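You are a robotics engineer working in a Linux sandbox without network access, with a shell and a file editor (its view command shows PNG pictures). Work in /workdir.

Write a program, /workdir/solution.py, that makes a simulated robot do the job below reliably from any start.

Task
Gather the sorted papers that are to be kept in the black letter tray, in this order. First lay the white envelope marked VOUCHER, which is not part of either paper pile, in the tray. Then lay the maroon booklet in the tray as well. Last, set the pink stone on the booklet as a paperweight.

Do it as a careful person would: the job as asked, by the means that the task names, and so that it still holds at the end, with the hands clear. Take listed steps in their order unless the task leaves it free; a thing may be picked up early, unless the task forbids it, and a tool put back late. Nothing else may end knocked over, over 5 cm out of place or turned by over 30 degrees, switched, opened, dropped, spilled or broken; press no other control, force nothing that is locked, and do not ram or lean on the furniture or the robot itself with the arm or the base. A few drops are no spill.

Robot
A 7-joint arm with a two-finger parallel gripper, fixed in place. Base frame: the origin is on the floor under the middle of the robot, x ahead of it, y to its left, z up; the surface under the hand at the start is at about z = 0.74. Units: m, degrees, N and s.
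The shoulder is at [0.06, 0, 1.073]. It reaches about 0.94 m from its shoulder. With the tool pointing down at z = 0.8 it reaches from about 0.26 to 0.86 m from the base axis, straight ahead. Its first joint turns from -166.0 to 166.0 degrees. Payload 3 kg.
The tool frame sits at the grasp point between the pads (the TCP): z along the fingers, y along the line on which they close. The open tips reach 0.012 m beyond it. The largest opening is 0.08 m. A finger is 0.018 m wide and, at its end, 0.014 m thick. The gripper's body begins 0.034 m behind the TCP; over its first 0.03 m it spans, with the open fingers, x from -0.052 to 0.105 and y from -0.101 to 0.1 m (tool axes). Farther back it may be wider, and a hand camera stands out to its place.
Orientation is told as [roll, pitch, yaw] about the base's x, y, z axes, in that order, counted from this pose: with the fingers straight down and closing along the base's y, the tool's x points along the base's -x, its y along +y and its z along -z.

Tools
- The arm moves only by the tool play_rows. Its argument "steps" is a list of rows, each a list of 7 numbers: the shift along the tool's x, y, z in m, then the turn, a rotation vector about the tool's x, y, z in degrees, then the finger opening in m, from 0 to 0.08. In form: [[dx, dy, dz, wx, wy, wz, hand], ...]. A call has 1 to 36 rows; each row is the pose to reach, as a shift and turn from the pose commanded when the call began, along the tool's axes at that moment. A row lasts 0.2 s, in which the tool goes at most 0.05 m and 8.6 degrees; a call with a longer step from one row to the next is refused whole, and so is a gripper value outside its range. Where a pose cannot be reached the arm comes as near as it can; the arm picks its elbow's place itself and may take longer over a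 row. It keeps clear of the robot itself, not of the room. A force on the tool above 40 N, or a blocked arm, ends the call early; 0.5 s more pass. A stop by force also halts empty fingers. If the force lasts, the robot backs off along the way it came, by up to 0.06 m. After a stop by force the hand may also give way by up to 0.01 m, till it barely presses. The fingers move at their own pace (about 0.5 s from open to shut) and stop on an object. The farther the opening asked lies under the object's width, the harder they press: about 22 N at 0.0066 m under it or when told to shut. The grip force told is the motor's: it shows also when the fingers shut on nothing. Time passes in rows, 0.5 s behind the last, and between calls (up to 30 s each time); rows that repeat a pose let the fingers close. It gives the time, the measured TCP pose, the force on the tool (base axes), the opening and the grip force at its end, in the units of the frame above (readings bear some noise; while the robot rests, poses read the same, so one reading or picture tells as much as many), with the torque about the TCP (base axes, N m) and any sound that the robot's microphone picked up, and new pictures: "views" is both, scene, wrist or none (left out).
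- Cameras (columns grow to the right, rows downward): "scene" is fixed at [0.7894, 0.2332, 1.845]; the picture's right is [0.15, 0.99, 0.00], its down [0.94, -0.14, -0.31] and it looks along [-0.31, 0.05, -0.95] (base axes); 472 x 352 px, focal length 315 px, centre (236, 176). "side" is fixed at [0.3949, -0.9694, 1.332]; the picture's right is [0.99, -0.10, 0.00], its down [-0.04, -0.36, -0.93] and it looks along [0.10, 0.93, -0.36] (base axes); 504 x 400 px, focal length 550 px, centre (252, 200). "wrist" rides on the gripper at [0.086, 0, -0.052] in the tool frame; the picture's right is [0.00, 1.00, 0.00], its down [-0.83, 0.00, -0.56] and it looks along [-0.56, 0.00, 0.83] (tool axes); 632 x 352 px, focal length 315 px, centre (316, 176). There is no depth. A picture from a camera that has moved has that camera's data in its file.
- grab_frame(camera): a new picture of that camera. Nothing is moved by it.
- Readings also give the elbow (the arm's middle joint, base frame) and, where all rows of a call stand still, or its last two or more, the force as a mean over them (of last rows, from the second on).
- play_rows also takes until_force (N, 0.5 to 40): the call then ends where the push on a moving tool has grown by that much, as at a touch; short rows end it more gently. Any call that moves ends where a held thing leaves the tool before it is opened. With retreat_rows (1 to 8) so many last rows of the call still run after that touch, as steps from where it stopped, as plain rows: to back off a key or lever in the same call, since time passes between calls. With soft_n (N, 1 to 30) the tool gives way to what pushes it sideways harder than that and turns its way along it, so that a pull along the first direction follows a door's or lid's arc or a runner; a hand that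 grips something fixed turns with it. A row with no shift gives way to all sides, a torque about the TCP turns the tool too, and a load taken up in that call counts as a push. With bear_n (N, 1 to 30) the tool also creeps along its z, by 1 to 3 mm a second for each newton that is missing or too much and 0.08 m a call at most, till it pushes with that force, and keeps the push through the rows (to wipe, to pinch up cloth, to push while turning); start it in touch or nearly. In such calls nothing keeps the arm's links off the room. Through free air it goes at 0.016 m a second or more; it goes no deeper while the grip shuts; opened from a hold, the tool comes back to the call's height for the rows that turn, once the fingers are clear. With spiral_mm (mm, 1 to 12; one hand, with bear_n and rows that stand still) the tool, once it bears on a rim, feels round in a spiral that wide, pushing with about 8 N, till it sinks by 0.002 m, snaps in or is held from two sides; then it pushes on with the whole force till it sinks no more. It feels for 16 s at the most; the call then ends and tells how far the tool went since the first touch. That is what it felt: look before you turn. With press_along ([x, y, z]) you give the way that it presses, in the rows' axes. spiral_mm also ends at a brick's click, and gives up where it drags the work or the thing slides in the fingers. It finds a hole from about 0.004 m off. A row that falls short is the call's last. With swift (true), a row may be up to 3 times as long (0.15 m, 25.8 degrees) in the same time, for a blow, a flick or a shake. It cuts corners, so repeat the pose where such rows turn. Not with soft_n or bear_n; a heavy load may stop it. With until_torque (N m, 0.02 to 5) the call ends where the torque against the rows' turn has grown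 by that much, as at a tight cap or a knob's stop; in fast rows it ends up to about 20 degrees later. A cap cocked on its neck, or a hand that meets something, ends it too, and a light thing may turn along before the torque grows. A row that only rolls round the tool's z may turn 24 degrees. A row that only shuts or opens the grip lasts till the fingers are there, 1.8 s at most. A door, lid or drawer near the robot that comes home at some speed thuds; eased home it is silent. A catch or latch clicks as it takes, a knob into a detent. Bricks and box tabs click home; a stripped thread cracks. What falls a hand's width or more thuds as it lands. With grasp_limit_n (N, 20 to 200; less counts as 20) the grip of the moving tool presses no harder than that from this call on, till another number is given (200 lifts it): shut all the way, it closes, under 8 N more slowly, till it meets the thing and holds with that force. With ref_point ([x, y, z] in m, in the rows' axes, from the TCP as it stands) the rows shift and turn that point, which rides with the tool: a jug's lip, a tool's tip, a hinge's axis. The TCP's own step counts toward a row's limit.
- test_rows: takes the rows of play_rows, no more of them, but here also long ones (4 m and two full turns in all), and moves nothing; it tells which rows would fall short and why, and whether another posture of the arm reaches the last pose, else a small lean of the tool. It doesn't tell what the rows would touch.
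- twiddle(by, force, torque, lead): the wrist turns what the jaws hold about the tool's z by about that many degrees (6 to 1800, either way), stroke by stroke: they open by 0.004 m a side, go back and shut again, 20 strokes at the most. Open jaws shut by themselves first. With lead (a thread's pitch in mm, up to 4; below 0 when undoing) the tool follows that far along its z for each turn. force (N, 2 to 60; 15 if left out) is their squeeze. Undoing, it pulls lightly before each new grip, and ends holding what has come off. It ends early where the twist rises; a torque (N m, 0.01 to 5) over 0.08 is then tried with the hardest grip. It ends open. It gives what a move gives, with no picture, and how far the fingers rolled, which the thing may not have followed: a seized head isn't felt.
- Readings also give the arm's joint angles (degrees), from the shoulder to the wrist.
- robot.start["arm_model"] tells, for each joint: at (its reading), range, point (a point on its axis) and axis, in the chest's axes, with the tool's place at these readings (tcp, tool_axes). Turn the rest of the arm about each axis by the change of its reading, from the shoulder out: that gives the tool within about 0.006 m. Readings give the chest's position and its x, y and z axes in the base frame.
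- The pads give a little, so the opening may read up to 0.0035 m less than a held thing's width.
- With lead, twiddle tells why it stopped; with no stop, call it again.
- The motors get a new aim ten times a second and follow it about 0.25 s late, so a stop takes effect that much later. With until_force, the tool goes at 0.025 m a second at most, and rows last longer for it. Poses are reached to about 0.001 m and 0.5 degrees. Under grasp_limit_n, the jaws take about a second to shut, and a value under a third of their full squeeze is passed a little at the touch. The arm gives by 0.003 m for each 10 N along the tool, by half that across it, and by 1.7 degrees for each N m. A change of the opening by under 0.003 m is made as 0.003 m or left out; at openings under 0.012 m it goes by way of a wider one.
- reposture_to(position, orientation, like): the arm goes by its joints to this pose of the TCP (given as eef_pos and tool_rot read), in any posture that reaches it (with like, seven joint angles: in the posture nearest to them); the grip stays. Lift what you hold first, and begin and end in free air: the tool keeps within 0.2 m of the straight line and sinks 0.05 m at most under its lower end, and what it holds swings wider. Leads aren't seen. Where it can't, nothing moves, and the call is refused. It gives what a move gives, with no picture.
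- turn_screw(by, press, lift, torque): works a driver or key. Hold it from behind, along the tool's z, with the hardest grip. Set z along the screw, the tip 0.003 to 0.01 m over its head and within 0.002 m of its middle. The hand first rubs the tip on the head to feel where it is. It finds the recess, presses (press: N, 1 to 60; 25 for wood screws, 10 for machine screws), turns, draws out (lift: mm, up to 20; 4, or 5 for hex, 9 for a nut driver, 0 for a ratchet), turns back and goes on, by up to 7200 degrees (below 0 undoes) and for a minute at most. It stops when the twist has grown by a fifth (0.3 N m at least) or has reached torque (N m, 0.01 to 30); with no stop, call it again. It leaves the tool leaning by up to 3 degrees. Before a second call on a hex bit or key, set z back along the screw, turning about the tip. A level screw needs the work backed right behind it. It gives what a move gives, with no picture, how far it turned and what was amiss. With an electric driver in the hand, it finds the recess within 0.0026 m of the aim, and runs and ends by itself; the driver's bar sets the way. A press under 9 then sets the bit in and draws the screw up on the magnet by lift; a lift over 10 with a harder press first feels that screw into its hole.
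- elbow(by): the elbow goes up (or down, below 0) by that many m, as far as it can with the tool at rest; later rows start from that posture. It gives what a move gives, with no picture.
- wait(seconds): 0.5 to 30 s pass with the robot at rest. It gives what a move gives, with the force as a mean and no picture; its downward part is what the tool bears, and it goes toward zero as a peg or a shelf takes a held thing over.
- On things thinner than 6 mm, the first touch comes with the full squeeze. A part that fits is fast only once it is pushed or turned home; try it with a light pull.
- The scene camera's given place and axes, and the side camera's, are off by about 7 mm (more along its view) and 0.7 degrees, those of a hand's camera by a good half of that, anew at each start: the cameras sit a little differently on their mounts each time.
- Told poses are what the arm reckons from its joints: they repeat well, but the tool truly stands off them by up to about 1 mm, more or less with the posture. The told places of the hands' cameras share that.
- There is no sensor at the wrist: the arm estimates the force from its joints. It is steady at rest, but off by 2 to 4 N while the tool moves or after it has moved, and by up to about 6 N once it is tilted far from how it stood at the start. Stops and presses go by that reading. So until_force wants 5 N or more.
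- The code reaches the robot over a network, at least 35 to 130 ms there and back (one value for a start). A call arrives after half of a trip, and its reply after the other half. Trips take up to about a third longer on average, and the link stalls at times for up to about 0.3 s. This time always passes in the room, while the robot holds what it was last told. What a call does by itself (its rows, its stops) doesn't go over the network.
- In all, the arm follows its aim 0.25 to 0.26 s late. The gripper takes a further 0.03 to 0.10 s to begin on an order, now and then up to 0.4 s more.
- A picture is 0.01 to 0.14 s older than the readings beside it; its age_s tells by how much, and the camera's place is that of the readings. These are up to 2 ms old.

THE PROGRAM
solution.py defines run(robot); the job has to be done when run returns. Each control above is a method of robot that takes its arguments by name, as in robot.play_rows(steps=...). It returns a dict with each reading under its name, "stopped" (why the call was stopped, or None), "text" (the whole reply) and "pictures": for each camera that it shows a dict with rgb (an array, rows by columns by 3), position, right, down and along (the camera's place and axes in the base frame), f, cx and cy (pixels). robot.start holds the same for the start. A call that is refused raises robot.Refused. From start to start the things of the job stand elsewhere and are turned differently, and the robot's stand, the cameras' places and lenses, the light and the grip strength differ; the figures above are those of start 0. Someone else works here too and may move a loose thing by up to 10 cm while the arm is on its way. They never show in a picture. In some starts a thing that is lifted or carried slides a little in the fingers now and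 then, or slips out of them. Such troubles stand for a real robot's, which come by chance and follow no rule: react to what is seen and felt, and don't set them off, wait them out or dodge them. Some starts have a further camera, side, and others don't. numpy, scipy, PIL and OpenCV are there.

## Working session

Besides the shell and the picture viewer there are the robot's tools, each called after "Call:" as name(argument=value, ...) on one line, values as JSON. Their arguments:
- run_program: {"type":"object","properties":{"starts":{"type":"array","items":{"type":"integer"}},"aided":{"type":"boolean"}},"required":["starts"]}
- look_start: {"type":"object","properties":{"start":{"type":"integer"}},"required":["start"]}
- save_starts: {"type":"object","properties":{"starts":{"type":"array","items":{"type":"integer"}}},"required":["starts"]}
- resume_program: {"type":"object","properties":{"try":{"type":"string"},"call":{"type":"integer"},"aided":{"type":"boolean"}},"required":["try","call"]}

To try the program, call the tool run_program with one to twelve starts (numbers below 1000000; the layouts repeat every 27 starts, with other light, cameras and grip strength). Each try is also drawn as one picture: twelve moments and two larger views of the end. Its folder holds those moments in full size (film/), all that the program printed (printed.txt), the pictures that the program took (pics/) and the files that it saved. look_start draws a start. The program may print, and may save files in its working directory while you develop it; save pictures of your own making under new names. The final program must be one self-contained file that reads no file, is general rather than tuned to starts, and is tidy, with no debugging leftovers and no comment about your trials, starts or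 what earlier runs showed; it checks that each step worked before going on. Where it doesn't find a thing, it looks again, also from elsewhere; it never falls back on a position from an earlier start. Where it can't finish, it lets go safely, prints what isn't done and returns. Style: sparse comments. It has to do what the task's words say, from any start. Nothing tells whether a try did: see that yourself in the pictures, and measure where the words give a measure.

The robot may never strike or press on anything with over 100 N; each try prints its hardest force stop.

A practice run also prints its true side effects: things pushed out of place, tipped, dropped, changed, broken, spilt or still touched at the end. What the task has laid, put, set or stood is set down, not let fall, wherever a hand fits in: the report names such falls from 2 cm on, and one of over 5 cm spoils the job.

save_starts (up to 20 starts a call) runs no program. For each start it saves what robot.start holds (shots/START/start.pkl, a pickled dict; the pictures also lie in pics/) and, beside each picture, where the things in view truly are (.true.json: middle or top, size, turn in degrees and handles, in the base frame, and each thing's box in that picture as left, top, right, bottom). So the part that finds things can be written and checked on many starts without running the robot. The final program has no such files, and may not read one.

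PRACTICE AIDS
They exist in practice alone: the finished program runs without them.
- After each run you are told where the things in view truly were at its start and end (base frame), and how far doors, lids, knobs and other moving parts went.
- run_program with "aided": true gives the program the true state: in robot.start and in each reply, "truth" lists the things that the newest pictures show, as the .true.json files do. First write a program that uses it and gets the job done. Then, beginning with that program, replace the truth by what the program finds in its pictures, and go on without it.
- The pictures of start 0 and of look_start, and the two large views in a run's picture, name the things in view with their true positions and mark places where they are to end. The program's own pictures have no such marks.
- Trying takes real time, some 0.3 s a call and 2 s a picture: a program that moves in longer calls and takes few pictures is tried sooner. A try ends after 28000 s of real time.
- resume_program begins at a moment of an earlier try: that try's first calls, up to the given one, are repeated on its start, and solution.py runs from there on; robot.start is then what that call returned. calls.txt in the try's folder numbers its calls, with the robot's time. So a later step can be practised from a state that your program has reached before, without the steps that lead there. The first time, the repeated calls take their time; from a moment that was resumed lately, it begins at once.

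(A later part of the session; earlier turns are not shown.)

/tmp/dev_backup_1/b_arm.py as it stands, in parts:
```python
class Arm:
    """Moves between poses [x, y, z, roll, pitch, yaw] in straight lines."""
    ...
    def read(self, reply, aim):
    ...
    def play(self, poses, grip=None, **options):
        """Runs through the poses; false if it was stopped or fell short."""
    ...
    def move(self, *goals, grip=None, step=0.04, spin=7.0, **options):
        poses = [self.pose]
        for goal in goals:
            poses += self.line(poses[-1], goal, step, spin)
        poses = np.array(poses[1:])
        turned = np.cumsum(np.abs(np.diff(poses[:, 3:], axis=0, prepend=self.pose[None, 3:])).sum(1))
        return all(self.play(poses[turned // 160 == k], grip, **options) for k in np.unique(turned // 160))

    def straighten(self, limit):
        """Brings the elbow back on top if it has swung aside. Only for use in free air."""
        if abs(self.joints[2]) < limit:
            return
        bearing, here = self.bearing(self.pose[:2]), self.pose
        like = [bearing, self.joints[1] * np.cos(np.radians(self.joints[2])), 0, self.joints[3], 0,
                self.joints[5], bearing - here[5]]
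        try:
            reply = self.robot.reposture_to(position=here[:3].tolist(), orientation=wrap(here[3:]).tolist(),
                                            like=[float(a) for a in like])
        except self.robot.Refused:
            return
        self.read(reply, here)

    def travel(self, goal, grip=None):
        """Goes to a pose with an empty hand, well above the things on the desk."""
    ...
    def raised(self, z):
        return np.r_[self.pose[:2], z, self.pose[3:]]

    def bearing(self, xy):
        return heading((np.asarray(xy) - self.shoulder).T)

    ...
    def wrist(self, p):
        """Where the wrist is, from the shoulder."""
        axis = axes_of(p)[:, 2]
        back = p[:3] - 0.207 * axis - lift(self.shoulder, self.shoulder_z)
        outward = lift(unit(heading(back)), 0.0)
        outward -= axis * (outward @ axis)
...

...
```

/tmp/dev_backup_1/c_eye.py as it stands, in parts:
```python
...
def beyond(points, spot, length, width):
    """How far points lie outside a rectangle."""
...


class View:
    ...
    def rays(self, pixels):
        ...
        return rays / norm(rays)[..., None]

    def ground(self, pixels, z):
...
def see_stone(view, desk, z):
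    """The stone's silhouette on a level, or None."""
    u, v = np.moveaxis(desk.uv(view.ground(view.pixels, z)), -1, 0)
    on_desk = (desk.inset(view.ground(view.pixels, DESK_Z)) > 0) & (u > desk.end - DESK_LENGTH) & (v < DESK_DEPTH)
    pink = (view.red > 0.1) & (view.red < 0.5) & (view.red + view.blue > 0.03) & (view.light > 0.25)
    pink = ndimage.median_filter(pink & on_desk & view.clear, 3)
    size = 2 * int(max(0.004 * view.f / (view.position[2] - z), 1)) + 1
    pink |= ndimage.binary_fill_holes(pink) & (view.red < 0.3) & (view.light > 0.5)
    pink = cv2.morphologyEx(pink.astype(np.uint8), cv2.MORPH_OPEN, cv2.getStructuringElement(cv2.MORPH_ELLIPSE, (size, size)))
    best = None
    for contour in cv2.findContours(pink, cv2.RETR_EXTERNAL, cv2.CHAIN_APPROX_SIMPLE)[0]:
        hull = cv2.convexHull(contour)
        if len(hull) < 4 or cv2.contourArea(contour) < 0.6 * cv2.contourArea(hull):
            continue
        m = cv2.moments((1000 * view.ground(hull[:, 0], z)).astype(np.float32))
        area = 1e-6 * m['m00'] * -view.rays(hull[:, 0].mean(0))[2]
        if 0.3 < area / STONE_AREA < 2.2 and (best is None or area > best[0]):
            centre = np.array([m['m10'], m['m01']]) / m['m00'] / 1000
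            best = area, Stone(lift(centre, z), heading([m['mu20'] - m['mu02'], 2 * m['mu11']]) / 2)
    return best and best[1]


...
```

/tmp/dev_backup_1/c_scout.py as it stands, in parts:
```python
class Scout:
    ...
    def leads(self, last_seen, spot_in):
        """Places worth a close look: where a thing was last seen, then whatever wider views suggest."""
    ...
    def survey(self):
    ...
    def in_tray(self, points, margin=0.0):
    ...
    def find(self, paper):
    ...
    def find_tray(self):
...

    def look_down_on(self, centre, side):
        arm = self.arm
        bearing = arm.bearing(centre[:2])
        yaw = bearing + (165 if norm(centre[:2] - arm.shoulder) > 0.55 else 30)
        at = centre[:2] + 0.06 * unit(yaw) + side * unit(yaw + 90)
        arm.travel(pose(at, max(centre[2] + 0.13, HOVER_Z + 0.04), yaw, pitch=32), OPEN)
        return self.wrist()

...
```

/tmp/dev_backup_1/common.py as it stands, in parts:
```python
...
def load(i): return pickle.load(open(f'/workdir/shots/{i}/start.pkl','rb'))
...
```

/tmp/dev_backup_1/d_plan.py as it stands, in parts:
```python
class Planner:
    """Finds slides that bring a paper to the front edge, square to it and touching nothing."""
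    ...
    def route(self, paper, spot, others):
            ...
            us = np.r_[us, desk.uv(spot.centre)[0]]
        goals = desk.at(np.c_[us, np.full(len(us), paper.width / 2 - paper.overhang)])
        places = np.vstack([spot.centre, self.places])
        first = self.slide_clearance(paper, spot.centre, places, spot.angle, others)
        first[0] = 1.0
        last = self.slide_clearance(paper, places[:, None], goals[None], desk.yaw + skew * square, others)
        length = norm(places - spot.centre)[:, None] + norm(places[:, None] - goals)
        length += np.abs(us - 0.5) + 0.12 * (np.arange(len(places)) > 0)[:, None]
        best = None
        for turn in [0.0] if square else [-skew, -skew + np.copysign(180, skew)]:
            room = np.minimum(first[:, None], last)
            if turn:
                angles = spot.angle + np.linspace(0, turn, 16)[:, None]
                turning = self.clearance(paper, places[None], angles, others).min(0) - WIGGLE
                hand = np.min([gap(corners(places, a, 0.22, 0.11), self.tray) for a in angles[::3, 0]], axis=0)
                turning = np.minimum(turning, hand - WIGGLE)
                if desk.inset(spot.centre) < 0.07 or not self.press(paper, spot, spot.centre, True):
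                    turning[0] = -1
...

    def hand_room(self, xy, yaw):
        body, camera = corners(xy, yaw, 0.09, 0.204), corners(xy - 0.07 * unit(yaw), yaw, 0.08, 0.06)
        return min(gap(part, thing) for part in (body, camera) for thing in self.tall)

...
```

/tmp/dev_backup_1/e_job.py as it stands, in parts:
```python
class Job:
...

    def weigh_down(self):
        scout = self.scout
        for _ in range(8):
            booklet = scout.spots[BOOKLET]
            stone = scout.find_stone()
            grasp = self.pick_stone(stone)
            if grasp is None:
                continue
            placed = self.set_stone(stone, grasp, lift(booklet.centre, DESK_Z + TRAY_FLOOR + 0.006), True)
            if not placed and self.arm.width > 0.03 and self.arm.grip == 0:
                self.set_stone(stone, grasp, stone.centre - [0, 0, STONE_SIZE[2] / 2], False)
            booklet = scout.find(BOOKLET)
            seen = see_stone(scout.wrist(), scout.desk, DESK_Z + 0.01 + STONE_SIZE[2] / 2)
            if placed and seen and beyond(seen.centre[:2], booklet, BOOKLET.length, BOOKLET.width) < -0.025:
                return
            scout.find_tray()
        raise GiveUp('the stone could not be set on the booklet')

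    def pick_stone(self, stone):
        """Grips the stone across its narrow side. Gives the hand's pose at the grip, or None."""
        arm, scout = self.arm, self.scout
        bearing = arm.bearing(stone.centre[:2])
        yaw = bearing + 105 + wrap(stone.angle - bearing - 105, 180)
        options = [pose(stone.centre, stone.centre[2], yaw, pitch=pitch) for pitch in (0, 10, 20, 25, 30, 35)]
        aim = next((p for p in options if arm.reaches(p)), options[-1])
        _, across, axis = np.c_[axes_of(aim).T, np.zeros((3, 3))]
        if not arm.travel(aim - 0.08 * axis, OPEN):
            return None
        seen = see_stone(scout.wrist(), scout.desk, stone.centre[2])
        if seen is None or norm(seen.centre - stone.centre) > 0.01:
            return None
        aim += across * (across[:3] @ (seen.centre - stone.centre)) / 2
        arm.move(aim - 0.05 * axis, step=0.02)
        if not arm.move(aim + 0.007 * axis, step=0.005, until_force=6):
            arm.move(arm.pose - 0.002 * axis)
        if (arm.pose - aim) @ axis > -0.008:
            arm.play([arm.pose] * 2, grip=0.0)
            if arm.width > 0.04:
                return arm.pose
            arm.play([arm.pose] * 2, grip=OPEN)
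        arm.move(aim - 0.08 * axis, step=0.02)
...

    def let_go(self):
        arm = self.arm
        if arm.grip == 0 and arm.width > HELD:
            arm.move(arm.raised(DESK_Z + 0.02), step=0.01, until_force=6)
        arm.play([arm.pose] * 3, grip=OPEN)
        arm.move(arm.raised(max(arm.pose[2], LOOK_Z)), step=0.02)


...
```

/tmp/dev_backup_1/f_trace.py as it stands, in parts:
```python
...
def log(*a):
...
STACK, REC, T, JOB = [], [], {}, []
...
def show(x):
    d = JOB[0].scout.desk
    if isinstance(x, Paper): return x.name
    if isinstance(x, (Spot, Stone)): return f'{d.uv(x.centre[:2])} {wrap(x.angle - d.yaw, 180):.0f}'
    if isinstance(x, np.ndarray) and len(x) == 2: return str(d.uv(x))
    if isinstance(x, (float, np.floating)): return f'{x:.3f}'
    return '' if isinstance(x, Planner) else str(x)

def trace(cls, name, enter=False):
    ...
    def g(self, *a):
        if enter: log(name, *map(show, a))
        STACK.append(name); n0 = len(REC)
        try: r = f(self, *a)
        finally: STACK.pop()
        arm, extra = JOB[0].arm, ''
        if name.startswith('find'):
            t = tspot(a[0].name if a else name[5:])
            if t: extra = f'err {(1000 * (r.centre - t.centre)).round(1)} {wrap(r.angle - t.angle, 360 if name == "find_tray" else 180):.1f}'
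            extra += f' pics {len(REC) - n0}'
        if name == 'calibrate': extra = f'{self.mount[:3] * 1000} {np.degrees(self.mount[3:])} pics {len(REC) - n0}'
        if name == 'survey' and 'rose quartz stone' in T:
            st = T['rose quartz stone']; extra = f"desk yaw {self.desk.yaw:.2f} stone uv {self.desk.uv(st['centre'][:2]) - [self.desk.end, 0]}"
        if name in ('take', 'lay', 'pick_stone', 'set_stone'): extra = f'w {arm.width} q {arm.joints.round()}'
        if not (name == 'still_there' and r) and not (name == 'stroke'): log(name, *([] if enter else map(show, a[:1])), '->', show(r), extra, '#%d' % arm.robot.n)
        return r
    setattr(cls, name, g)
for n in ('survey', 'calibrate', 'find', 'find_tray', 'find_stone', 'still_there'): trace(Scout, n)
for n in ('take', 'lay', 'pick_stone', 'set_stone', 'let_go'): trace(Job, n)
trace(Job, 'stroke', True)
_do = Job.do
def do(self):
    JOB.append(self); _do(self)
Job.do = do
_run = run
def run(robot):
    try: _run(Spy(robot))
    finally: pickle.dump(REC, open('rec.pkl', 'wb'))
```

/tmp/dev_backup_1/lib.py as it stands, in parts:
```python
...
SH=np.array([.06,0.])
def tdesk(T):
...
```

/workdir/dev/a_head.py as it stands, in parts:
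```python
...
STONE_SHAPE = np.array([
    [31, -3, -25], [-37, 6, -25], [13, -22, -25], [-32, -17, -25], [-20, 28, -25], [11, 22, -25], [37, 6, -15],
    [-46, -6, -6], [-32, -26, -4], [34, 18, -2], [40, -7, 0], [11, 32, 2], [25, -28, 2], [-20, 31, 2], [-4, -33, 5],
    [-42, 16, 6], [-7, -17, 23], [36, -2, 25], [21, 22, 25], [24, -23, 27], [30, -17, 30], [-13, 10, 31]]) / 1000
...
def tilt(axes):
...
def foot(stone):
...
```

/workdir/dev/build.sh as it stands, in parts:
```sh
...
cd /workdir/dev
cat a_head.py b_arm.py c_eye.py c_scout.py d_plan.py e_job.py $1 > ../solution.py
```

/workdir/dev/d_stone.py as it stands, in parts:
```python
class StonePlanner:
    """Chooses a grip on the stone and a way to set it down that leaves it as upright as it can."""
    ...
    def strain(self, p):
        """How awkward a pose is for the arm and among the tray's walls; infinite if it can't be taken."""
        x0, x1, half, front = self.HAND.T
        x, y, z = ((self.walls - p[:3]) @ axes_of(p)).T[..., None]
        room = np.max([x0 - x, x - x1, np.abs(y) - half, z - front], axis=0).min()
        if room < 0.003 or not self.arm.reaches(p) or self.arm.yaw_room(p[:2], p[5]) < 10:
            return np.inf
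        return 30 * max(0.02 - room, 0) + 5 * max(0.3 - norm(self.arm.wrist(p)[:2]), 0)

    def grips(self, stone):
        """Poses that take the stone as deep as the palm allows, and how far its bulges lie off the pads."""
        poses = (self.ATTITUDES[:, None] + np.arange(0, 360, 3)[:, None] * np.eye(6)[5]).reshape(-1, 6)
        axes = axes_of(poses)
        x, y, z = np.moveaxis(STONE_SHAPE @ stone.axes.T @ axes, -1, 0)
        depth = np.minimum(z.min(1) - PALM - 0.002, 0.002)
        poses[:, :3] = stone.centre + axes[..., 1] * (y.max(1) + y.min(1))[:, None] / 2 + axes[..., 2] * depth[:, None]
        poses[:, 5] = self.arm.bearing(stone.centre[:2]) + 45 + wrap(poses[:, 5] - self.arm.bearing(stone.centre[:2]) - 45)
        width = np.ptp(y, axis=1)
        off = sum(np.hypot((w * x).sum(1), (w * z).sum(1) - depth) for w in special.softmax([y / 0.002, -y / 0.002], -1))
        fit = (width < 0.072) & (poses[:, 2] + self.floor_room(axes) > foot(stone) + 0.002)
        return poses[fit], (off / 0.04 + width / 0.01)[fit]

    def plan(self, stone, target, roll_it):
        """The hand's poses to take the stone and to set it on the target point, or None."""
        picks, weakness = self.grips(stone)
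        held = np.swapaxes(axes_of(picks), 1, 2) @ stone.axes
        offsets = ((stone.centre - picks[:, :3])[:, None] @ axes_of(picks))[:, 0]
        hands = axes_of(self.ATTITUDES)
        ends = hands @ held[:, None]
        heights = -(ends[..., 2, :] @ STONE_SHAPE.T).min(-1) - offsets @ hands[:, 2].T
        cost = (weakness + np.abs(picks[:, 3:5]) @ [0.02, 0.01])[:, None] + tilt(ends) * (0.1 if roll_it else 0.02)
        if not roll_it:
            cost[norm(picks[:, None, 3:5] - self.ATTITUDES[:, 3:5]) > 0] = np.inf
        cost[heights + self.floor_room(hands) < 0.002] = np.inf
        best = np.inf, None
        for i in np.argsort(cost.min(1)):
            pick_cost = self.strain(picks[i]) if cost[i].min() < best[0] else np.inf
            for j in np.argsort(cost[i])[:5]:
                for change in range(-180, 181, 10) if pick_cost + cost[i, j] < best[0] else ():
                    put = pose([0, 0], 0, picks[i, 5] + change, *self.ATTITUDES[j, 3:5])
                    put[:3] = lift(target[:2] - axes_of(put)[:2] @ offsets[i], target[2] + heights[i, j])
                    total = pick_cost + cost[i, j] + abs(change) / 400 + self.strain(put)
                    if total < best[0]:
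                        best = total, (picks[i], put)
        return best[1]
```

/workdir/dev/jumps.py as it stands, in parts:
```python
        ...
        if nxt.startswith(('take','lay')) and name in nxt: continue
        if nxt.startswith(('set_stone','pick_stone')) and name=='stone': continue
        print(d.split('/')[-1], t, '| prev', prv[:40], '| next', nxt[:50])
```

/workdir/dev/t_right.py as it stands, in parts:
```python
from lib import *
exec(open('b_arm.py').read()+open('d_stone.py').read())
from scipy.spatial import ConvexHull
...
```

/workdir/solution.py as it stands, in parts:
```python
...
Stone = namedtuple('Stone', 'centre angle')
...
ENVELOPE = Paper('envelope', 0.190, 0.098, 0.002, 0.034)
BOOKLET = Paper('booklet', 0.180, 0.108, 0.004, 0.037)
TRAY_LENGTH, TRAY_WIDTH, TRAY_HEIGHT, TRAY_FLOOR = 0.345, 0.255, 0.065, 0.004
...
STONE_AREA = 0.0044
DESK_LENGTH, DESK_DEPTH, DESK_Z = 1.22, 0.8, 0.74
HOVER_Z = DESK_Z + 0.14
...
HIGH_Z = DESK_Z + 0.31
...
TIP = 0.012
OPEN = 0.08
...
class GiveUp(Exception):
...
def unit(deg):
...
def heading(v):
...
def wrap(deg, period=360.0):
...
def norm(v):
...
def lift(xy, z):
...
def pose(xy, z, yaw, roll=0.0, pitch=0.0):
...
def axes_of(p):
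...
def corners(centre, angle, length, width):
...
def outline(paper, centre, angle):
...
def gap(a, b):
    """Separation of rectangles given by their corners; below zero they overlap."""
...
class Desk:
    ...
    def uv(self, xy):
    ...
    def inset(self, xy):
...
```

```bash
cd /workdir/dev; python3 - <<'E'
def cut(s,a,b,new):
    i=s.index(a); j=s.index(b,i) if b else len(s)
    return s[:i]+new+s[j:]
p='b_arm.py'; s=open(p).read()
s=s.replace("""    def straighten(self, limit):""","""    def feel(self, goal, step, slack):
        \"\"\"Goes on until a touch; true if that is near the goal. An early one is felt again, as the force may err.\"\"\"
        width = self.width
        for _ in range(3):
            before = self.pose
            self.move(goal, step=step, until_force=6)
            near = norm(self.pose[:3] - goal[:3]) < slack
            if near or norm(self.pose[:3] - before[:3]) < 0.004 or self.width < width - 0.01:
                break
        return near

    def straighten(self, limit):""")
s=s.replace("""    def bearing(self, xy):""","""    def backed(self, distance, p=None):
        p = self.pose if p is None else p
        return np.r_[p[:3] - distance * axes_of(p)[:, 2], p[3:]]

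    def bearing(self, xy):""")
open(p,'w').write(s)

p='c_eye.py'; s=open(p).read()
s=s.replace('''    """The stone's silhouette on a level, or None."""''','''    """The corners of the stone's silhouette in pixels, or None. z is about its height."""''')
s=cut(s,"    best = None\n    for contour in cv2.findContours(pink",None,'''    best = 0, None
    for contour in cv2.findContours(pink, cv2.RETR_EXTERNAL, cv2.CHAIN_APPROX_SIMPLE)[0]:
        hull = cv2.convexHull(contour)[:, 0]
        if len(hull) < 4 or cv2.contourArea(contour) < 0.6 * cv2.contourArea(hull):
            continue
        area = cv2.contourArea(view.ground(hull, z).astype(np.float32)) * -view.rays(hull.mean(0))[2]
        if 0.3 < area / STONE_AREA < 2.2 and area > best[0]:
            best = area, hull
    return best[1]


def tangents(view, hull):
    """Planes through the camera that touch a silhouette where it is not cut off, as normals and offsets."""
    ways = unit(np.arange(0, 360, 10))
    reach = (hull - view.middle) @ ways.T
    column, row = hull[reach.argmax(0)].T
    whole = ndimage.binary_erosion(view.clear, iterations=6)[row, column]
    normals = (lift(ways, -reach.max(0) / view.f) @ view.axes)[whole]
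    normals /= norm(normals)[:, None]
    return np.c_[normals, normals @ view.position]


def fit_stone(planes):
    """The pose in which the stone's shape touches the planes best, and by how much it misses them."""
    normals, offsets = planes[:, :3], planes[:, 3]
    random = np.random.default_rng(0)
    turns = Rotation.from_quat(random.normal(size=(6000, 4)))
    for spread in (0.15, 0.08, 0.04, 0.02, 0.01, 0):
        room = offsets - (normals @ turns.as_matrix() @ STONE_SHAPE.T).max(2)
        centres = room @ np.linalg.pinv(normals).T
        miss = np.abs(room - centres @ normals.T).mean(1)
        best = np.argsort(miss)[:40]
        turns = Rotation.from_rotvec(random.normal(0, spread, (800, 3))) * turns[np.tile(best, 20)]
    axes = turns[0].as_matrix()
    if tilt(axes) < 15:
        axes = Rotation.from_euler('z', heading(axes[:, 0]), degrees=True).as_matrix()
    return Stone(centres[best[0]], axes), miss[best[0]]
''')
open(p,'w').write(s)

p='c_scout.py'; s=open(p).read()
s=cut(s,"    def look_down_on(self",None,'''    def look_down_on(self, centre, side, back):
        arm = self.arm
        yaw = arm.bearing(centre[:2]) + (165 if norm(centre[:2] - arm.shoulder) > 0.55 else 30)
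        at = centre[:2] + back * unit(yaw) + side * unit(yaw + 90)
        pitch = 57 - 25 * back / 0.06
        arm.travel(pose(at, max(centre[2] + 0.13, HOVER_Z + 0.04), yaw, pitch=min(pitch, 32)), OPEN)
        return self.wrist()

    def find_stone(self):
        def spot_in(view):
            hull = see_stone(view, self.desk, DESK_Z + 0.05)
            return [] if hull is None else [view.ground(hull.mean(0), DESK_Z + 0.05)]

        for xy in self.leads(self.stone and self.stone.centre[:2], spot_in):
            aim = lift(xy, DESK_Z + 0.05)
            for attempt in range(4):
                side, back = ((0.06, 0.06), (0.04, 0.08), (0.06, 0.09), (0.03, 0.04))[attempt]
                views = [self.look_down_on(aim, way * side, back) for way in (1, -1)]
                seen = [(view, hull) for view in views for hull in [see_stone(view, self.desk, aim[2])] if hull is not None]
                if not seen:
                    break
                planes = [tangents(*pair) for pair in seen]
                if len(seen) == 2 and min(map(len, planes)) > 24:
                    stone, miss = fit_stone(np.vstack(planes))
                    if miss < 0.0012 + 0.0003 * attempt and -0.01 < foot(stone) - DESK_Z < 0.09:
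                        self.stone = stone
                        return stone
                aim = lift(seen[-1][0].ground(seen[-1][1].mean(0), aim[2]), aim[2])
        raise GiveUp('the stone was not found')

    def stone_still_there(self):
        view, stone = self.wrist(), self.stone
        hull = see_stone(view, self.desk, stone.centre[2])
        planes = [] if hull is None else tangents(view, hull)
        if len(planes) < 12:
            return False
        reach = (planes[:, :3] @ (stone.centre + STONE_SHAPE @ stone.axes.T).T).max(1)
        return np.median(np.abs(reach - planes[:, 3])) < 0.0035
''')
s=s.replace("""        pitch = 57 - 25 * back / 0.06
        arm.travel(pose(at, max(centre[2] + 0.13, HOVER_Z + 0.04), yaw, pitch=min(pitch, 32)), OPEN)
""","""        arm.travel(pose(at, max(centre[2] + 0.13, HOVER_Z + 0.04), yaw, pitch=32), OPEN)
""")
open(p,'w').write(s)

p='d_stone.py'; s=open(p).read()
s=s.replace("def plan(self, stone, target, roll_it):","def plan(self, stone, target):")
s=cut(s,"        cost = (weakness + np.abs","        cost[heights +","""        roll, pitch = picks[:, 3:5].T
        care = 1 + 20 * norm(target - stone.centre) * (tilt(stone.axes) > 0)
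        cost = (care * weakness + np.abs(roll) / 50 + np.maximum(pitch, -3 * pitch) / 100)[:, None] + tilt(ends) / 6
""")
s=s.replace("""        return 30 * max(0.02 - room, 0) + 5 * max(0.3 - norm(self.arm.wrist(p)[:2]), 0)
""","""        wrist = self.arm.wrist(p)
        return 30 * max(0.02 - room, 0) + 5 * max(0.3 - norm(wrist[:2]), norm(wrist) - 0.66, 0)
""")
s=s.replace("""        poses = (self.ATTITUDES[:, None] + np.arange(0, 360, 3)[:, None] * np.eye(6)[5]).reshape(-1, 6)
""","""        yaws = self.arm.bearing(stone.centre[:2]) + np.arange(-95, 186, 3)
        poses = (self.ATTITUDES[:, None] + yaws[:, None] * np.eye(6)[5]).reshape(-1, 6)
""")
s=cut(s,"        poses[:, 5] = self.arm.bearing","        width = np.ptp","")
s=s.replace("range(-180, 181, 10) if","range(-270, 271, 10) if")
s+='''
    def way_out(self, stone):
        """The direction away from the nearest of the tray's walls."""
        away = stone.centre[:2] - self.walls[:, :2]
        return unit(heading((away / norm(away)[:, None] ** 5).sum(0)))
'''
open(p,'w').write(s)

p='d_plan.py'; s=open(p).read()
s=s.replace("""    def hand_room(self""","""    def bare_place(self):
        \"\"\"An open place on the desk, well within reach.\"\"\"
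        room = np.minimum(gap(corners(self.places, 0.0, 0.01, 0.01), self.tray) - 0.06, self.desk.inset(self.places))
        return self.places[np.argmax(np.minimum(room, 0.16) - np.abs(norm(self.places - self.arm.shoulder) - 0.52) / 2)]

    def hand_room(self""")
open(p,'w').write(s)

p='e_job.py'; s=open(p).read()
s=cut(s,"    def weigh_down(self):","    def let_go(self):",'''    def weigh_down(self):
        """Sets the stone on the booklet. If it has fallen over, it is first stood up on the bare desk."""
        scout, placed = self.scout, False
        for attempt in range(16):
            booklet = scout.find(BOOKLET)
            if not scout.in_tray(outline(BOOKLET, *booklet)):
                raise GiveUp('the booklet has left the tray')
            stone = scout.find_stone()
            ready = tilt(stone.axes) == 0 or attempt > 11
            if placed and ready and beyond(stone.centre[:2], booklet, BOOKLET.length, BOOKLET.width) < -0.03:
                return
            if ready:
                target = lift(booklet.centre, DESK_Z + TRAY_FLOOR + ENVELOPE.thick + BOOKLET.thick)
            else:
                target = lift(Planner(self.arm, scout.desk, scout.tray).bare_place(), DESK_Z)
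            placed = self.move_stone(stone, target) and ready
            scout.find_tray()
        raise GiveUp('the stone could not be set on the booklet')

    def move_stone(self, stone, target):
        arm, scout = self.arm, self.scout
        planner = StonePlanner(arm, scout.tray)
        plan = planner.plan(stone, target)
        if plan is None:
            self.drag_stone(stone, planner.way_out(stone))
            return False
        pick, put = plan
        if not arm.travel(arm.backed(0.08, pick), OPEN) or not scout.stone_still_there():
            return False
        arm.move(arm.backed(0.05, pick), step=0.02)
        if not arm.feel(pick, 0.005, 0.008):
            arm.move(arm.backed(0.08, pick), step=0.02)
            if scout.stone_still_there():
                self.drag_stone(stone, unit(heading(target - stone.centre)))
            return False
        if arm.stopped:
            arm.move(arm.backed(0.001))
        arm.play([arm.pose] * 2, grip=0.0)
        placed = arm.width > 0.04 and self.carry_stone(put)
        if not placed and arm.width > 0.04:
            self.carry_stone(pick)
        scout.stone = Stone(arm.pose[:3], stone.axes)
        arm.play([arm.pose] * 3, grip=OPEN)
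        arm.move(arm.backed(0.07), step=0.015)
        return placed

    def carry_stone(self, goal):
        """Brings the held stone down by touch at a pose. False if it was lost or something is in the way."""
        arm = self.arm
        z = max(arm.pose[2], goal[2]) + 0.025
        if norm(goal[:2] - arm.pose[:2]) > 0.05:
            z = max(z, DESK_Z + TRAY_HEIGHT + 0.055)
        return (arm.move(arm.raised(z), step=0.015)
                and arm.move(np.r_[goal[:2], z, goal[3:]], step=0.025, spin=6)
                and arm.feel(goal - [0, 0, 0.01, 0, 0, 0], 0.008, 0.03) and arm.width > 0.04)

    def drag_stone(self, stone, way):
        """Draws a stone that lies too close to something into the open, with the fingertips on its top."""
        arm = self.arm
        xy = stone.centre[:2]
        top = stone.centre[2] + (STONE_SHAPE @ stone.axes[2]).max() + TIP
        yaw = arm.bearing(xy) + 45 + wrap(heading(way) - arm.bearing(xy) - 45, 180)
        if arm.travel(pose(xy, top + 0.03, yaw), 0.0):
            arm.feel(arm.raised(top - 0.02), 0.005, 0.025)
            arm.play([arm.pose] * 4, bear_n=8)
            arm.move(arm.pose + np.r_[0.03 * way, 0, 0, 0, 0], step=0.005, bear_n=8)
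            arm.move(arm.raised(top + 0.03), step=0.015)

''')
open(p,'w').write(s)

p='f_trace.py'; s=open(p).read()
s=s.replace("    if isinstance(x, (Spot, Stone)): return","    if isinstance(x, Stone): return f'{d.uv(x.centre[:2])} foot {foot(x):.3f} tilt {tilt(x.axes):.0f}'\n    if isinstance(x, Spot): return")
s=s.replace("            if t: extra = f'err","            if t and name == 'find_stone': extra = f\"err {(1000 * (r.centre - r.axes @ [.003, 0, -.003] - t.centre)).round(1)} {tilt(r.axes) - T['rose quartz stone']['tilt']:.0f}\"\n            elif t: extra = f'err")
s=s.replace("if name in ('take', 'lay', 'pick_stone', 'set_stone')","if name in ('take', 'lay', 'move_stone', 'carry_stone')")
s=s.replace("not (name == 'still_there' and r)","not (name.endswith('still_there') and r)")
s=s.replace("'find_stone', 'still_there'): trace","'find_stone', 'still_there', 'stone_still_there'): trace")
s=s.replace("('take', 'lay', 'pick_stone', 'set_stone', 'let_go')","('take', 'lay', 'move_stone', 'carry_stone', 'drag_stone', 'let_go')")
s=s.replace("trace(Job, 'stroke', True)","""trace(Job, 'stroke', True)
_plan = StonePlanner.plan
def plan(self, *a):
    r = _plan(self, *a); log('plan', r and r[0], r and r[1]); return r
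StonePlanner.plan = plan
_feel = Arm.feel
def feel(self, goal, *a):
    n = self.robot.n; r = _feel(self, goal, *a); log('feel', r, (1000 * (self.pose - goal)[:3]).round(), 'calls', self.robot.n - n, self.force, bool(self.stopped)); return r
Arm.feel = feel""")
open(p,'w').write(s)
E
sed -i 's/d_plan.py e_job.py/d_plan.py d_stone.py e_job.py/' build.sh
sed -i "s/'pick_stone')) and name=='stone'/'pick_stone','carry_stone','move_stone','feel','drag')) and name=='stone'/" jumps.py
cat > x_end.py <<'E'

def do(self):
    JOB.append(self)
    self.arm.play([self.arm.pose] * 3, grip=OPEN); self.arm.move(self.arm.raised(HIGH_Z))
    self.scout.survey(); self.weigh_down()
Job.do = do
E
./build.sh "f_trace.py x_end.py"; python3 -c "import ast;ast.parse(open('/workdir/solution.py').read())"
```

```text
(no output)
```

Call:
resume_program(try="012_start48", call=170, aided=true)

```text
start 48: the program ran to its end; ended at 798 s after 387 calls; force stops 0; side effects: rose quartz tipped; picture: runs/019_start48/film.png
truly, at the start (base frame, m): voucher envelope middle [0.887, -0.102, 0.741], turned -33.0 degrees; letter tray top [0.443, 0.261, 0.744], turned 129.0 degrees; maroon booklet middle [0.651, 0.012, 0.742], turned 68.0 degrees; rose quartz stone middle [0.383, 0.746, 0.803], turned -40.0 degrees
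truly, at the end (base frame, m): voucher envelope middle [0.401, 0.223, 0.745], turned 128.0 degrees; letter tray top [0.443, 0.261, 0.744], turned 129.0 degrees; maroon booklet middle [0.396, 0.22, 0.747], turned -142.0 degrees; rose quartz stone middle [0.207, 0.528, 0.772], turned -158.0 degrees; navy box lid middle [0.289, 0.737, 0.759], turned -47.0 degrees; dried starfish middle [0.275, 0.762, 0.783], turned 3.0 degrees; note sheet middle [0.489, 0.612, 0.74], its own corners [[0.401, 0.632, 0.74], [0.437, 0.538, 0.74], [0.577, 0.592, 0.74], [0.541, 0.685, 0.74]], 100% lying open; letter tray middle [0.443, 0.261, 0.772], turned 129.0 degrees
truly, parts that move: top pages of the notebook turns from 0 (shut) to 178 (open) degrees: -0 at the start, -0 to -0 on the way, -0 at the end; near louvred closet door turns from 0 (shut) to 75 (open) degrees: 0 at the start, 0 to 0 on the way, 0 at the end; button of the front black pen slides from 0 (shut) to 6 (open) mm: -0 at the start, -0 to -0 on the way, -0 at the end; button of the side black pen slides from 0 (shut) to 6 (open) mm: -0 at the start, -0 to -0 on the way, -0 at the end; button of the blue pen slides from 0 (shut) to 6 (open) mm: -0 at the start, -0 to -0 on the way, -0 at the end; button of the rear black pen slides from 0 (shut) to 6 (open) mm: -0 at the start, -0 to -0 on the way, -0 at the end
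Not done (the stone was not found): the envelope is not in the tray; the booklet is not in the tray; the stone is not on the booklet
```

Call:
resume_program(try="014_start61", call=162, aided=true)

```text
start 61: the program ran to its end; ended at 450 s after 125 calls; force stops 1, the hardest at 40 N; side effects: rose quartz was dropped, not set down; rose quartz stone was let fall 7 cm into its place; picture: runs/020_start61/film.png
truly, at the start (base frame, m): voucher envelope middle [0.762, -0.074, 0.741], turned 132.0 degrees; letter tray top [0.324, 0.39, 0.744], turned 35.0 degrees; maroon booklet middle [0.53, 0.192, 0.742], turned 135.0 degrees; rose quartz stone middle [0.312, 0.817, 0.803], turned -40.0 degrees; letter tray middle [0.324, 0.39, 0.772], turned 35.0 degrees
truly, at the end (base frame, m): voucher envelope middle [0.305, 0.428, 0.745], turned -145.0 degrees; letter tray top [0.324, 0.39, 0.744], turned 35.0 degrees; maroon booklet middle [0.3, 0.436, 0.747], turned 125.0 degrees; rose quartz stone middle [0.292, 0.439, 0.778], turned -151.0 degrees; letter tray middle [0.324, 0.39, 0.772], turned 35.0 degrees; note sheet middle [0.418, 0.683, 0.74], its own corners [[0.33, 0.702, 0.74], [0.366, 0.609, 0.74], [0.506, 0.663, 0.74], [0.47, 0.756, 0.74]], 100% lying open; navy box lid middle [0.219, 0.807, 0.759], turned -47.0 degrees; navy keepsake box middle [0.219, 0.807, 0.755], turned -47.0 degrees; dried starfish middle [0.205, 0.833, 0.783], turned 3.0 degrees; stapled clinic bill middle [0.687, 0.678, 0.742], turned 121.0 degrees; stapled lease middle [0.697, 0.693, 0.743], turned 135.0 degrees; water bill envelope middle [0.7, 0.708, 0.761], turned 46.0 degrees; folded receipt middle [0.698, 0.714, 0.762], turned 45.0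 degrees; phone bill envelope middle [0.681, 0.746, 0.757], turned 42.0 degrees; folded reminder middle [0.705, 0.72, 0.765], turned 44.0 degrees; stapled bank statement middle [0.689, 0.727, 0.74], turned 129.0 degrees
truly, parts that move: top pages of the notebook turns from 0 (shut) to 178 (open) degrees: -0 at the start, -0 to -0 on the way, -0 at the end; near louvred closet door turns from 0 (shut) to 75 (open) degrees: 0 at the start, 0 to 0 on the way, 0 at the end
```

```bash
cd /workdir; for d in runs/019_* runs/020_*; do sed -n '/survey/,$p' $d/log.txt | cut -c1-170; done
```

```text
 survey -> None desk yaw -44.95 stone uv [-0.725  0.195] #45
 find booklet -> [0.08  0.091] -7 err [-2.8  0.2] -0.1 pics 1 #47
 find_stone -> [0.019 0.19 ] foot 0.739 tilt 129 err [-0.9 -3.8 -5.4] 1 pics 6 #58
   plan [  0.422   0.33    0.773   0.     40.    -10.204] [  0.188   0.523   0.783  20.    -20.    -10.204]
   feel True [-0. -0.  0.] calls 1 [ 1.9 -0.9  4.3] False
   ~ stone [-0.001 -0.003  0.   ] -1 z 0.772 tilt 127 #64
     ~ stone [0.    0.    0.085] 0 z 0.857 tilt 128 #65
     ~ stone [-0.229  0.194 -0.001] 66 z 0.856 tilt 73 #66
     ~ stone [ 0.     0.    -0.077] 0 z 0.779 tilt 73 #67
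     feel True [-0.  0.  9.] calls 1 [ 0.6 -0.1 -4. ] True
   carry_stone [  0.188   0.523   0.783  20.    -20.    -10.204] -> True w 0.0643 q [121.  39. -39. 139.  -2.  -7. 101.] #67
   ~ stone [ 0.025 -0.015 -0.007] -61 z 0.772 tilt 93 #68
   ~ stone [ 0.012  0.016 -0.004] -21 z 0.768 tilt 128 #69
 move_stone [0.019 0.19 ] foot 0.739 tilt 129 -> True w 0.08 q [135.  28. -54. 145. -20.  -1. 116.] #69
 find_tray -> [0.084 0.157] 83 err [-0.8  2.9] -0.6 pics 1 #74
 find booklet -> [0.081 0.091] -7 err [-2.8 -0.1] -0.1 pics 1 #76
 find_stone -> [-0.254  0.189] foot 0.733 tilt 129 err [ 0.2 -3.1 -8. ] 1 pics 2 #81
   plan [  0.226   0.523   0.765  15.    -20.    154.473] [  0.188   0.524   0.782 -20.     40.    154.473]
   feel True [3. 1. 5.] calls 1 [ 0.3 -3.9  5. ] True
     ~ stone [ 0.    -0.001  0.035] 1 z 0.803 tilt 128 #89
     ~ stone [-0.037  0.003  0.001] 88 z 0.804 tilt 64 #90
     ~ stone [ 0.    -0.001 -0.023] 0 z 0.781 tilt 64 #91
     feel True [-0.  1. 13.] calls 1 [ 1.7  0.4 -1.8] True
   carry_stone [  0.188   0.524   0.782 -20.     40.    154.473] -> True w 0.0648 q [119.  37. -35. 126. -54.  30. -22.] #91
   ~ stone [ 0.043 -0.002 -0.011] -104 z 0.77 tilt 111 #92
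 move_stone [-0.254  0.189] foot 0.733 tilt 129 -> True w 0.0798 q [123.  28. -33. 129. -52.  39. -24.] #93
 find_tray -> [0.083 0.157] 84 err [-1.2  4.3] -0.4 pics 1 #99
 find booklet -> [0.08 0.09] -7 err [-3.2 -0.2] 0.1 pics 1 #101
 find_stone -> [-0.249  0.194] foot 0.733 tilt 110 err [ 1.  -3.2 -8. ] -1 pics 2 #106
   plan [  0.235   0.52    0.767   5.     40.    -11.18 ] [  0.188   0.522   0.786  20.    -20.    -11.18 ]
   stone_still_there -> False  #109
 move_stone [-0.249  0.194] foot 0.733 tilt 110 -> False w 0.0798 q [ 68.  31. -12. 116.  54.  61.  30.] #109
 find_tray -> [0.085 0.156] 83 err [-0.2  2. ] -0.9 pics 1 #112
 find booklet -> [0.08 0.09] -7 err [-3.3 -0.3] 0.0 pics 1 #114
 find_stone -> [-0.253  0.198] foot 0.732 tilt 112 err [ 1.1  2.  -8.5] 1 pics 2 #120
   plan [  0.235   0.526   0.767   0.     40.    -17.02 ] [  0.188   0.522   0.786  20.    -20.    -17.02 ]
   stone_still_there -> False  #124
 move_stone [-0.253  0.198] foot 0.732 tilt 112 -> False w 0.0798 q [ 48.  31.   9. 115.  42.  55.  42.] #124
 find_tray -> [0.083 0.159] 84 err [0.6 5.4] -0.2 pics 1 #127
 find booklet -> [0.08 0.09] -7 err [-3.5 -0.3] -0.1 pics 1 #129
 find_stone -> [-0.252  0.198] foot 0.733 tilt 113 err [ 1.5  1.5 -7.9] 2 pics 2 #134
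   plan [  0.235   0.526   0.767   0.     40.    -17.073] [  0.188   0.522   0.786  20.    -20.    -17.073]
   feel True [ 2. -0.  3.] calls 1 [ 0.7 -2.1  3.1] True
   ~ stone [0.001 0.003 0.   ] 7 z 0.77 tilt 114 #142
     ~ stone [0.    0.    0.089] 0 z 0.859 tilt 114 #143
     ~ stone [-0.048 -0.002 -0.003] 108 z 0.856 tilt 62 #144
     ~ stone [ 0.002 -0.001 -0.074] -1 z 0.782 tilt 63 #145
     feel True [ 1. -0. 10.] calls 1 [ 0.  -0.5 -1.8] True
   carry_stone [  0.188   0.522   0.786  20.    -20.    -17.073] -> True w 0.0653 q [125.  39. -41. 138.   2.  -2. 105.] #145
   ~ stone [ 0.02  -0.005 -0.01 ] 46 z 0.772 tilt 85 #146
 move_stone [-0.252  0.198] foot 0.733 tilt 113 -> True w 0.08 q [129.  34. -46. 140. -12.   0. 116.] #147
 find_tray -> [0.083 0.158] 84 err [-0.6  4.2] -0.4 pics 2 #152
 find booklet -> [0.08  0.091] -7 err [-3.1  0.3] 0.0 pics 1 #154
   STOP #183 stopped in row 3: the arm was blocked (hand on something outside); the commanded pose is now the measured one
   STOP #187 stopped in row 2: the arm was blocked; the commanded pose is now the measured one
   STOP #204 stopped in row 3: the arm was blocked; the commanded pose is now the measured one
   STOP #252 stopped in row 3: the arm was blocked; the commanded pose is now the measured one
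   STOP #271 stopped in row 17: the arm was blocked (hand on something outside); the commanded pose is now the measured one
   STOP #273 stopped in row 2: the arm was blocked; the commanded pose is now the measured one
   STOP #307 stopped in row 2: the arm was blocked; the commanded pose is now the measured one
   STOP #308 the arm was blocked (hand on something outside); the commanded pose is now the measured one
   STOP #333 stopped in row 3: the arm was blocked; the commanded pose is now the measured one
   STOP #334 the arm was blocked; the commanded pose is now the measured one
   STOP #337 stopped in row 2: the arm was blocked; the commanded pose is now the measured one
   STOP #356 stopped in row 3: the arm was blocked; the commanded pose is now the measured one
   STOP #375 stopped in row 3: the arm was blocked; the commanded pose is now the measured one
 let_go -> None  #386
 survey -> None desk yaw -44.91 stone uv [-0.818  0.167] #34
 find booklet -> [-0.14   0.177] 80 err [-1.8 -3.5] 0.4 pics 1 #36
 find_stone -> [-0.173  0.166] foot 0.746 tilt 85 err [-0.3 -2.2 -2.8] 0 pics 3 #42
   plan [  0.264   0.453   0.779  -5.      5.    198.511] [  0.613   0.104   0.775 -20.      0.    188.511]
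   feel True [0. 0. 1.] calls 1 [-0.7 -0.3  0. ] False
   ~ envelope [ 0.001 -0.003  0.   ] 0 z 0.745 tilt 0 #48
   ~ booklet [ 0.001 -0.003  0.   ] 0 z 0.747 tilt 0 #48
     ~ stone [0.    0.    0.081] 0 z 0.862 tilt 85 #49
     ~ stone [ 0.348 -0.349 -0.001] 27 z 0.861 tilt 71 #50
     ~ stone [ 0.002  0.    -0.085] 2 z 0.776 tilt 71 #51
     feel True [ 0.  1. 10.] calls 1 [-0.4 -0.4 -4.4] True
   carry_stone [  0.613   0.104   0.775 -20.      0.    188.511] -> True w 0.0568 q [ -14.   36.   21.  122.   17.   27. -200.] #51
   ~ stone [ 0.004  0.    -0.002] 18 z 0.774 tilt 70 #52
 move_stone [-0.173  0.166] foot 0.746 tilt 85 -> True w 0.0796 q [ -21.   27.   26.  123.   14.   35. -198.] #53
 find_tray -> [-0.088  0.168] -10 err [2.4 1.9] 0.2 pics 1 #59
 find booklet -> [-0.139  0.176] 80 err [-2.7 -2.2] 0.1 pics 1 #61
 find_stone -> [0.323 0.169] foot 0.731 tilt 81 err [ 0.3  2.7 -5.7] 11 pics 6 #77
   plan [ 0.628  0.105  0.778 10.    40.    47.49 ] [  0.617   0.094   0.791  20.    -20.     47.49 ]
   feel True [-1. -0. -1.] calls 1 [-0.8 -1.7  0.1] False
     ~ stone [0.    0.001 0.037] 0 z 0.811 tilt 70 #86
     ~ stone [-0.005 -0.003 -0.004] -51 z 0.807 tilt 35 #87
     ~ stone [ 0.     0.    -0.023] 0 z 0.784 tilt 35 #88
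     feel True [ 0.  0. 12.] calls 1 [ 1.7 -0.4 -1.8] True
   carry_stone [  0.617   0.094   0.791  20.    -20.     47.49 ] -> True w 0.0712 q [-16.  34.  22. 121.  31.  33. -76.] #88
   ~ stone [ 0.006  0.004 -0.016] 6 z 0.768 tilt 0 #89
 move_stone [0.323 0.169] foot 0.731 tilt 81 -> True w 0.08 q [-20.  25.  21. 122.  30.  41. -76.] #90
 find_tray -> [-0.086  0.167] -9 err [3.2 0.3] 0.6 pics 1 #94
 find booklet -> [-0.139  0.176] 80 err [-2.8 -2.1] 0.0 pics 1 #96
 find_stone -> [0.324 0.173] foot 0.734 tilt 0 err [ 2.8  0.2 -6.1] 0 pics 3 #103
   plan [  0.623   0.104   0.758   0.      0.    173.561] [  0.296   0.434   0.774   0.      0.    123.561]
   feel True [ 0. -0.  5.] calls 1 [-0.3  0.2  0. ] True
     ~ stone [0.    0.    0.097] 0 z 0.865 tilt 0 #112
     ~ stone [-0.325  0.335  0.   ] -51 z 0.865 tilt 3 #113
     ~ stone [ 0.    -0.001 -0.087] 0 z 0.778 tilt 1 #114
     feel True [0. 0. 9.] calls 1 [-0.6 -0.5 -3.7] True
   carry_stone [  0.296   0.434   0.774   0.      0.    123.561] -> True w 0.0636 q [ 60.  26.   1. 137.  -2.  17. -61.] #114
   ~ stone [0. 0. 0.] 0 z 0.778 tilt 0 #115
 move_stone [0.324 0.173] foot 0.734 tilt 0 -> True w 0.08 q [ 59.  15.   2. 139.  -1.  26. -61.] #116
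 find_tray -> [-0.089  0.168] -9 err [2.1 2.4] 0.6 pics 1 #119
 find booklet -> [-0.138  0.176] 80 err [-2.7 -2.6] 0.1 pics 1 #121
 find_stone -> [-0.141  0.174] foot 0.748 tilt 0 err [-0.4 -2.7 -2.4] 0 pics 2 #125
```

```bash
cd /workdir; python3 - <<'E'
import pickle,sys
sys.path.insert(0,'dev')
from lib import *
rec=pickle.load(open('runs/019_start48/rec.pkl','rb')); 
T0=pickle.load(open('runs/012_start48/rec.pkl','rb'))[10]['T']; d=tdesk(T0); print(d.end, d.uv(SH))
for i,r in enumerate(rec):
    if r['n']>154 and r['cam']=='wrist' and (r['reply']['stopped'] or r['n']<200): print(i,r['n'],d.uv(r['reply']['eef_pos'][:2]),r['reply']['eef_pos'][2],r['reply']['tool_rot'],np.round(r['reply']['joint angles']),d.uv(r['reply']['elbow'][:2]),(r['reply']['stopped'] or '')[:40])
E
python3 - <<'E'
import pickle,cv2,numpy as np
rec=pickle.load(open('/workdir/runs/019_start48/rec.pkl','rb'))
rs=[r for r in rec if 154<r['n']<200][:12]
ims=[cv2.resize(r['pic']['rgb'][:,:,::-1],(442,246)) for r in rs]
cv2.imwrite('/tmp/m.png',np.vstack([np.hstack(ims[k:k+3]) for k in range(0,12,3)]))
E
```

```text
0.7458938315580904 [-0.    -0.296]
53 156 [-0.359  0.14 ] 0.9203 [0.0, 31.8, 106.2] [ 58.  37.  36.  94. -27.  89.  -3.] [-0.103 -0.071] 
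54 159 [-0.302  0.246] 0.92 [0.1, 32.1, 106.3] [ 82.  40.  -5.  80. -11.  88. -25.] [-0.156 -0.08 ] 
55 161 [-0.353  0.187] 0.9199 [-0.3, 32.0, 104.2] [ 88.  37.  -4.  86.  -8.  88. -18.] [-0.17  -0.105] 
56 163 [-0.313  0.257] 0.9201 [0.0, 32.0, 103.9] [ 82.  44.  -5.  74. -10.  91. -24.] [-0.163 -0.07 ] 
57 165 [-0.37   0.179] 0.9206 [-0.3, 32.0, 103.6] [ 89.  38.  -4.  83.  -8.  89. -16.] [-0.177 -0.105] 
58 167 [-0.31   0.281] 0.9196 [0.1, 32.0, 103.9] [ 81.  48.  -6.  66. -10.  94. -26.] [-0.165 -0.056] 
59 169 [-0.226  0.158] 0.9202 [0.2, 31.8, -121.2] [ 71.   6.  -9. 142. -87.   1. -90.] [-0.038 -0.188] 
60 171 [-0.285  0.142] 0.9191 [0.3, 31.8, -121.4] [ 75.   7.  -3. 141. -80.   7. -89.] [-0.055 -0.19 ] 
61 174 [-0.215  0.058] 1.0497 [-0.1, -0.1, 76.0] [ 74. -22.   2. 145.   1.  57.  -0.] [ 0.018 -0.333] 
62 176 [-0.344  0.145] 0.9197 [0.0, 32.1, 104.5] [ 83.  30.   4.  96. -11.  84. -13.] [-0.146 -0.117] 
63 178 [-0.283  0.249] 0.9206 [0.1, 32.0, 104.5] [ 76.  39.   1.  83. -15.  88. -23.] [-0.137 -0.072] 
64 180 [-0.351  0.19 ] 0.9206 [-0.2, 32.0, 103.9] [ 81.  37.   4.  85. -13.  89. -15.] [-0.156 -0.091] 
65 182 [-0.311  0.258] 0.9197 [0.2, 31.9, 104.1] [ 78.  44.   1.  74. -13.  92. -22.] [-0.152 -0.063] 
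66 186 [-0.371  0.178] 0.9196 [0.0, 32.2, 104.0] [ 89.  38.  -4.  83.  -7.  89. -16.] [-0.178 -0.105] 
67 190 [-0.314  0.279] 0.92 [0.3, 32.1, 104.5] [ 83.  49.  -8.  66.  -8.  94. -27.] [-0.17  -0.059] 
68 192 [-0.227  0.155] 0.9202 [0.1, 31.9, -121.0] [ 72.   6.  -9. 143. -88.   1. -89.] [-0.038 -0.19 ] 
69 194 [-0.284  0.14 ] 0.9192 [0.2, 31.8, -121.3] [ 75.   7.  -4. 141. -80.   6. -89.] [-0.055 -0.191] 
71 197 [-0.182  0.15 ] 0.9209 [-0.1, 32.0, -122.6] [ 67.   3. -11. 144. -98.  -1. -82.] [-0.024 -0.198] 
72 199 [-0.299  0.124] 0.9196 [0.2, 31.9, -122.6] [ 75.   6.  -1. 142. -80.   9. -86.] [-0.056 -0.198] 
```

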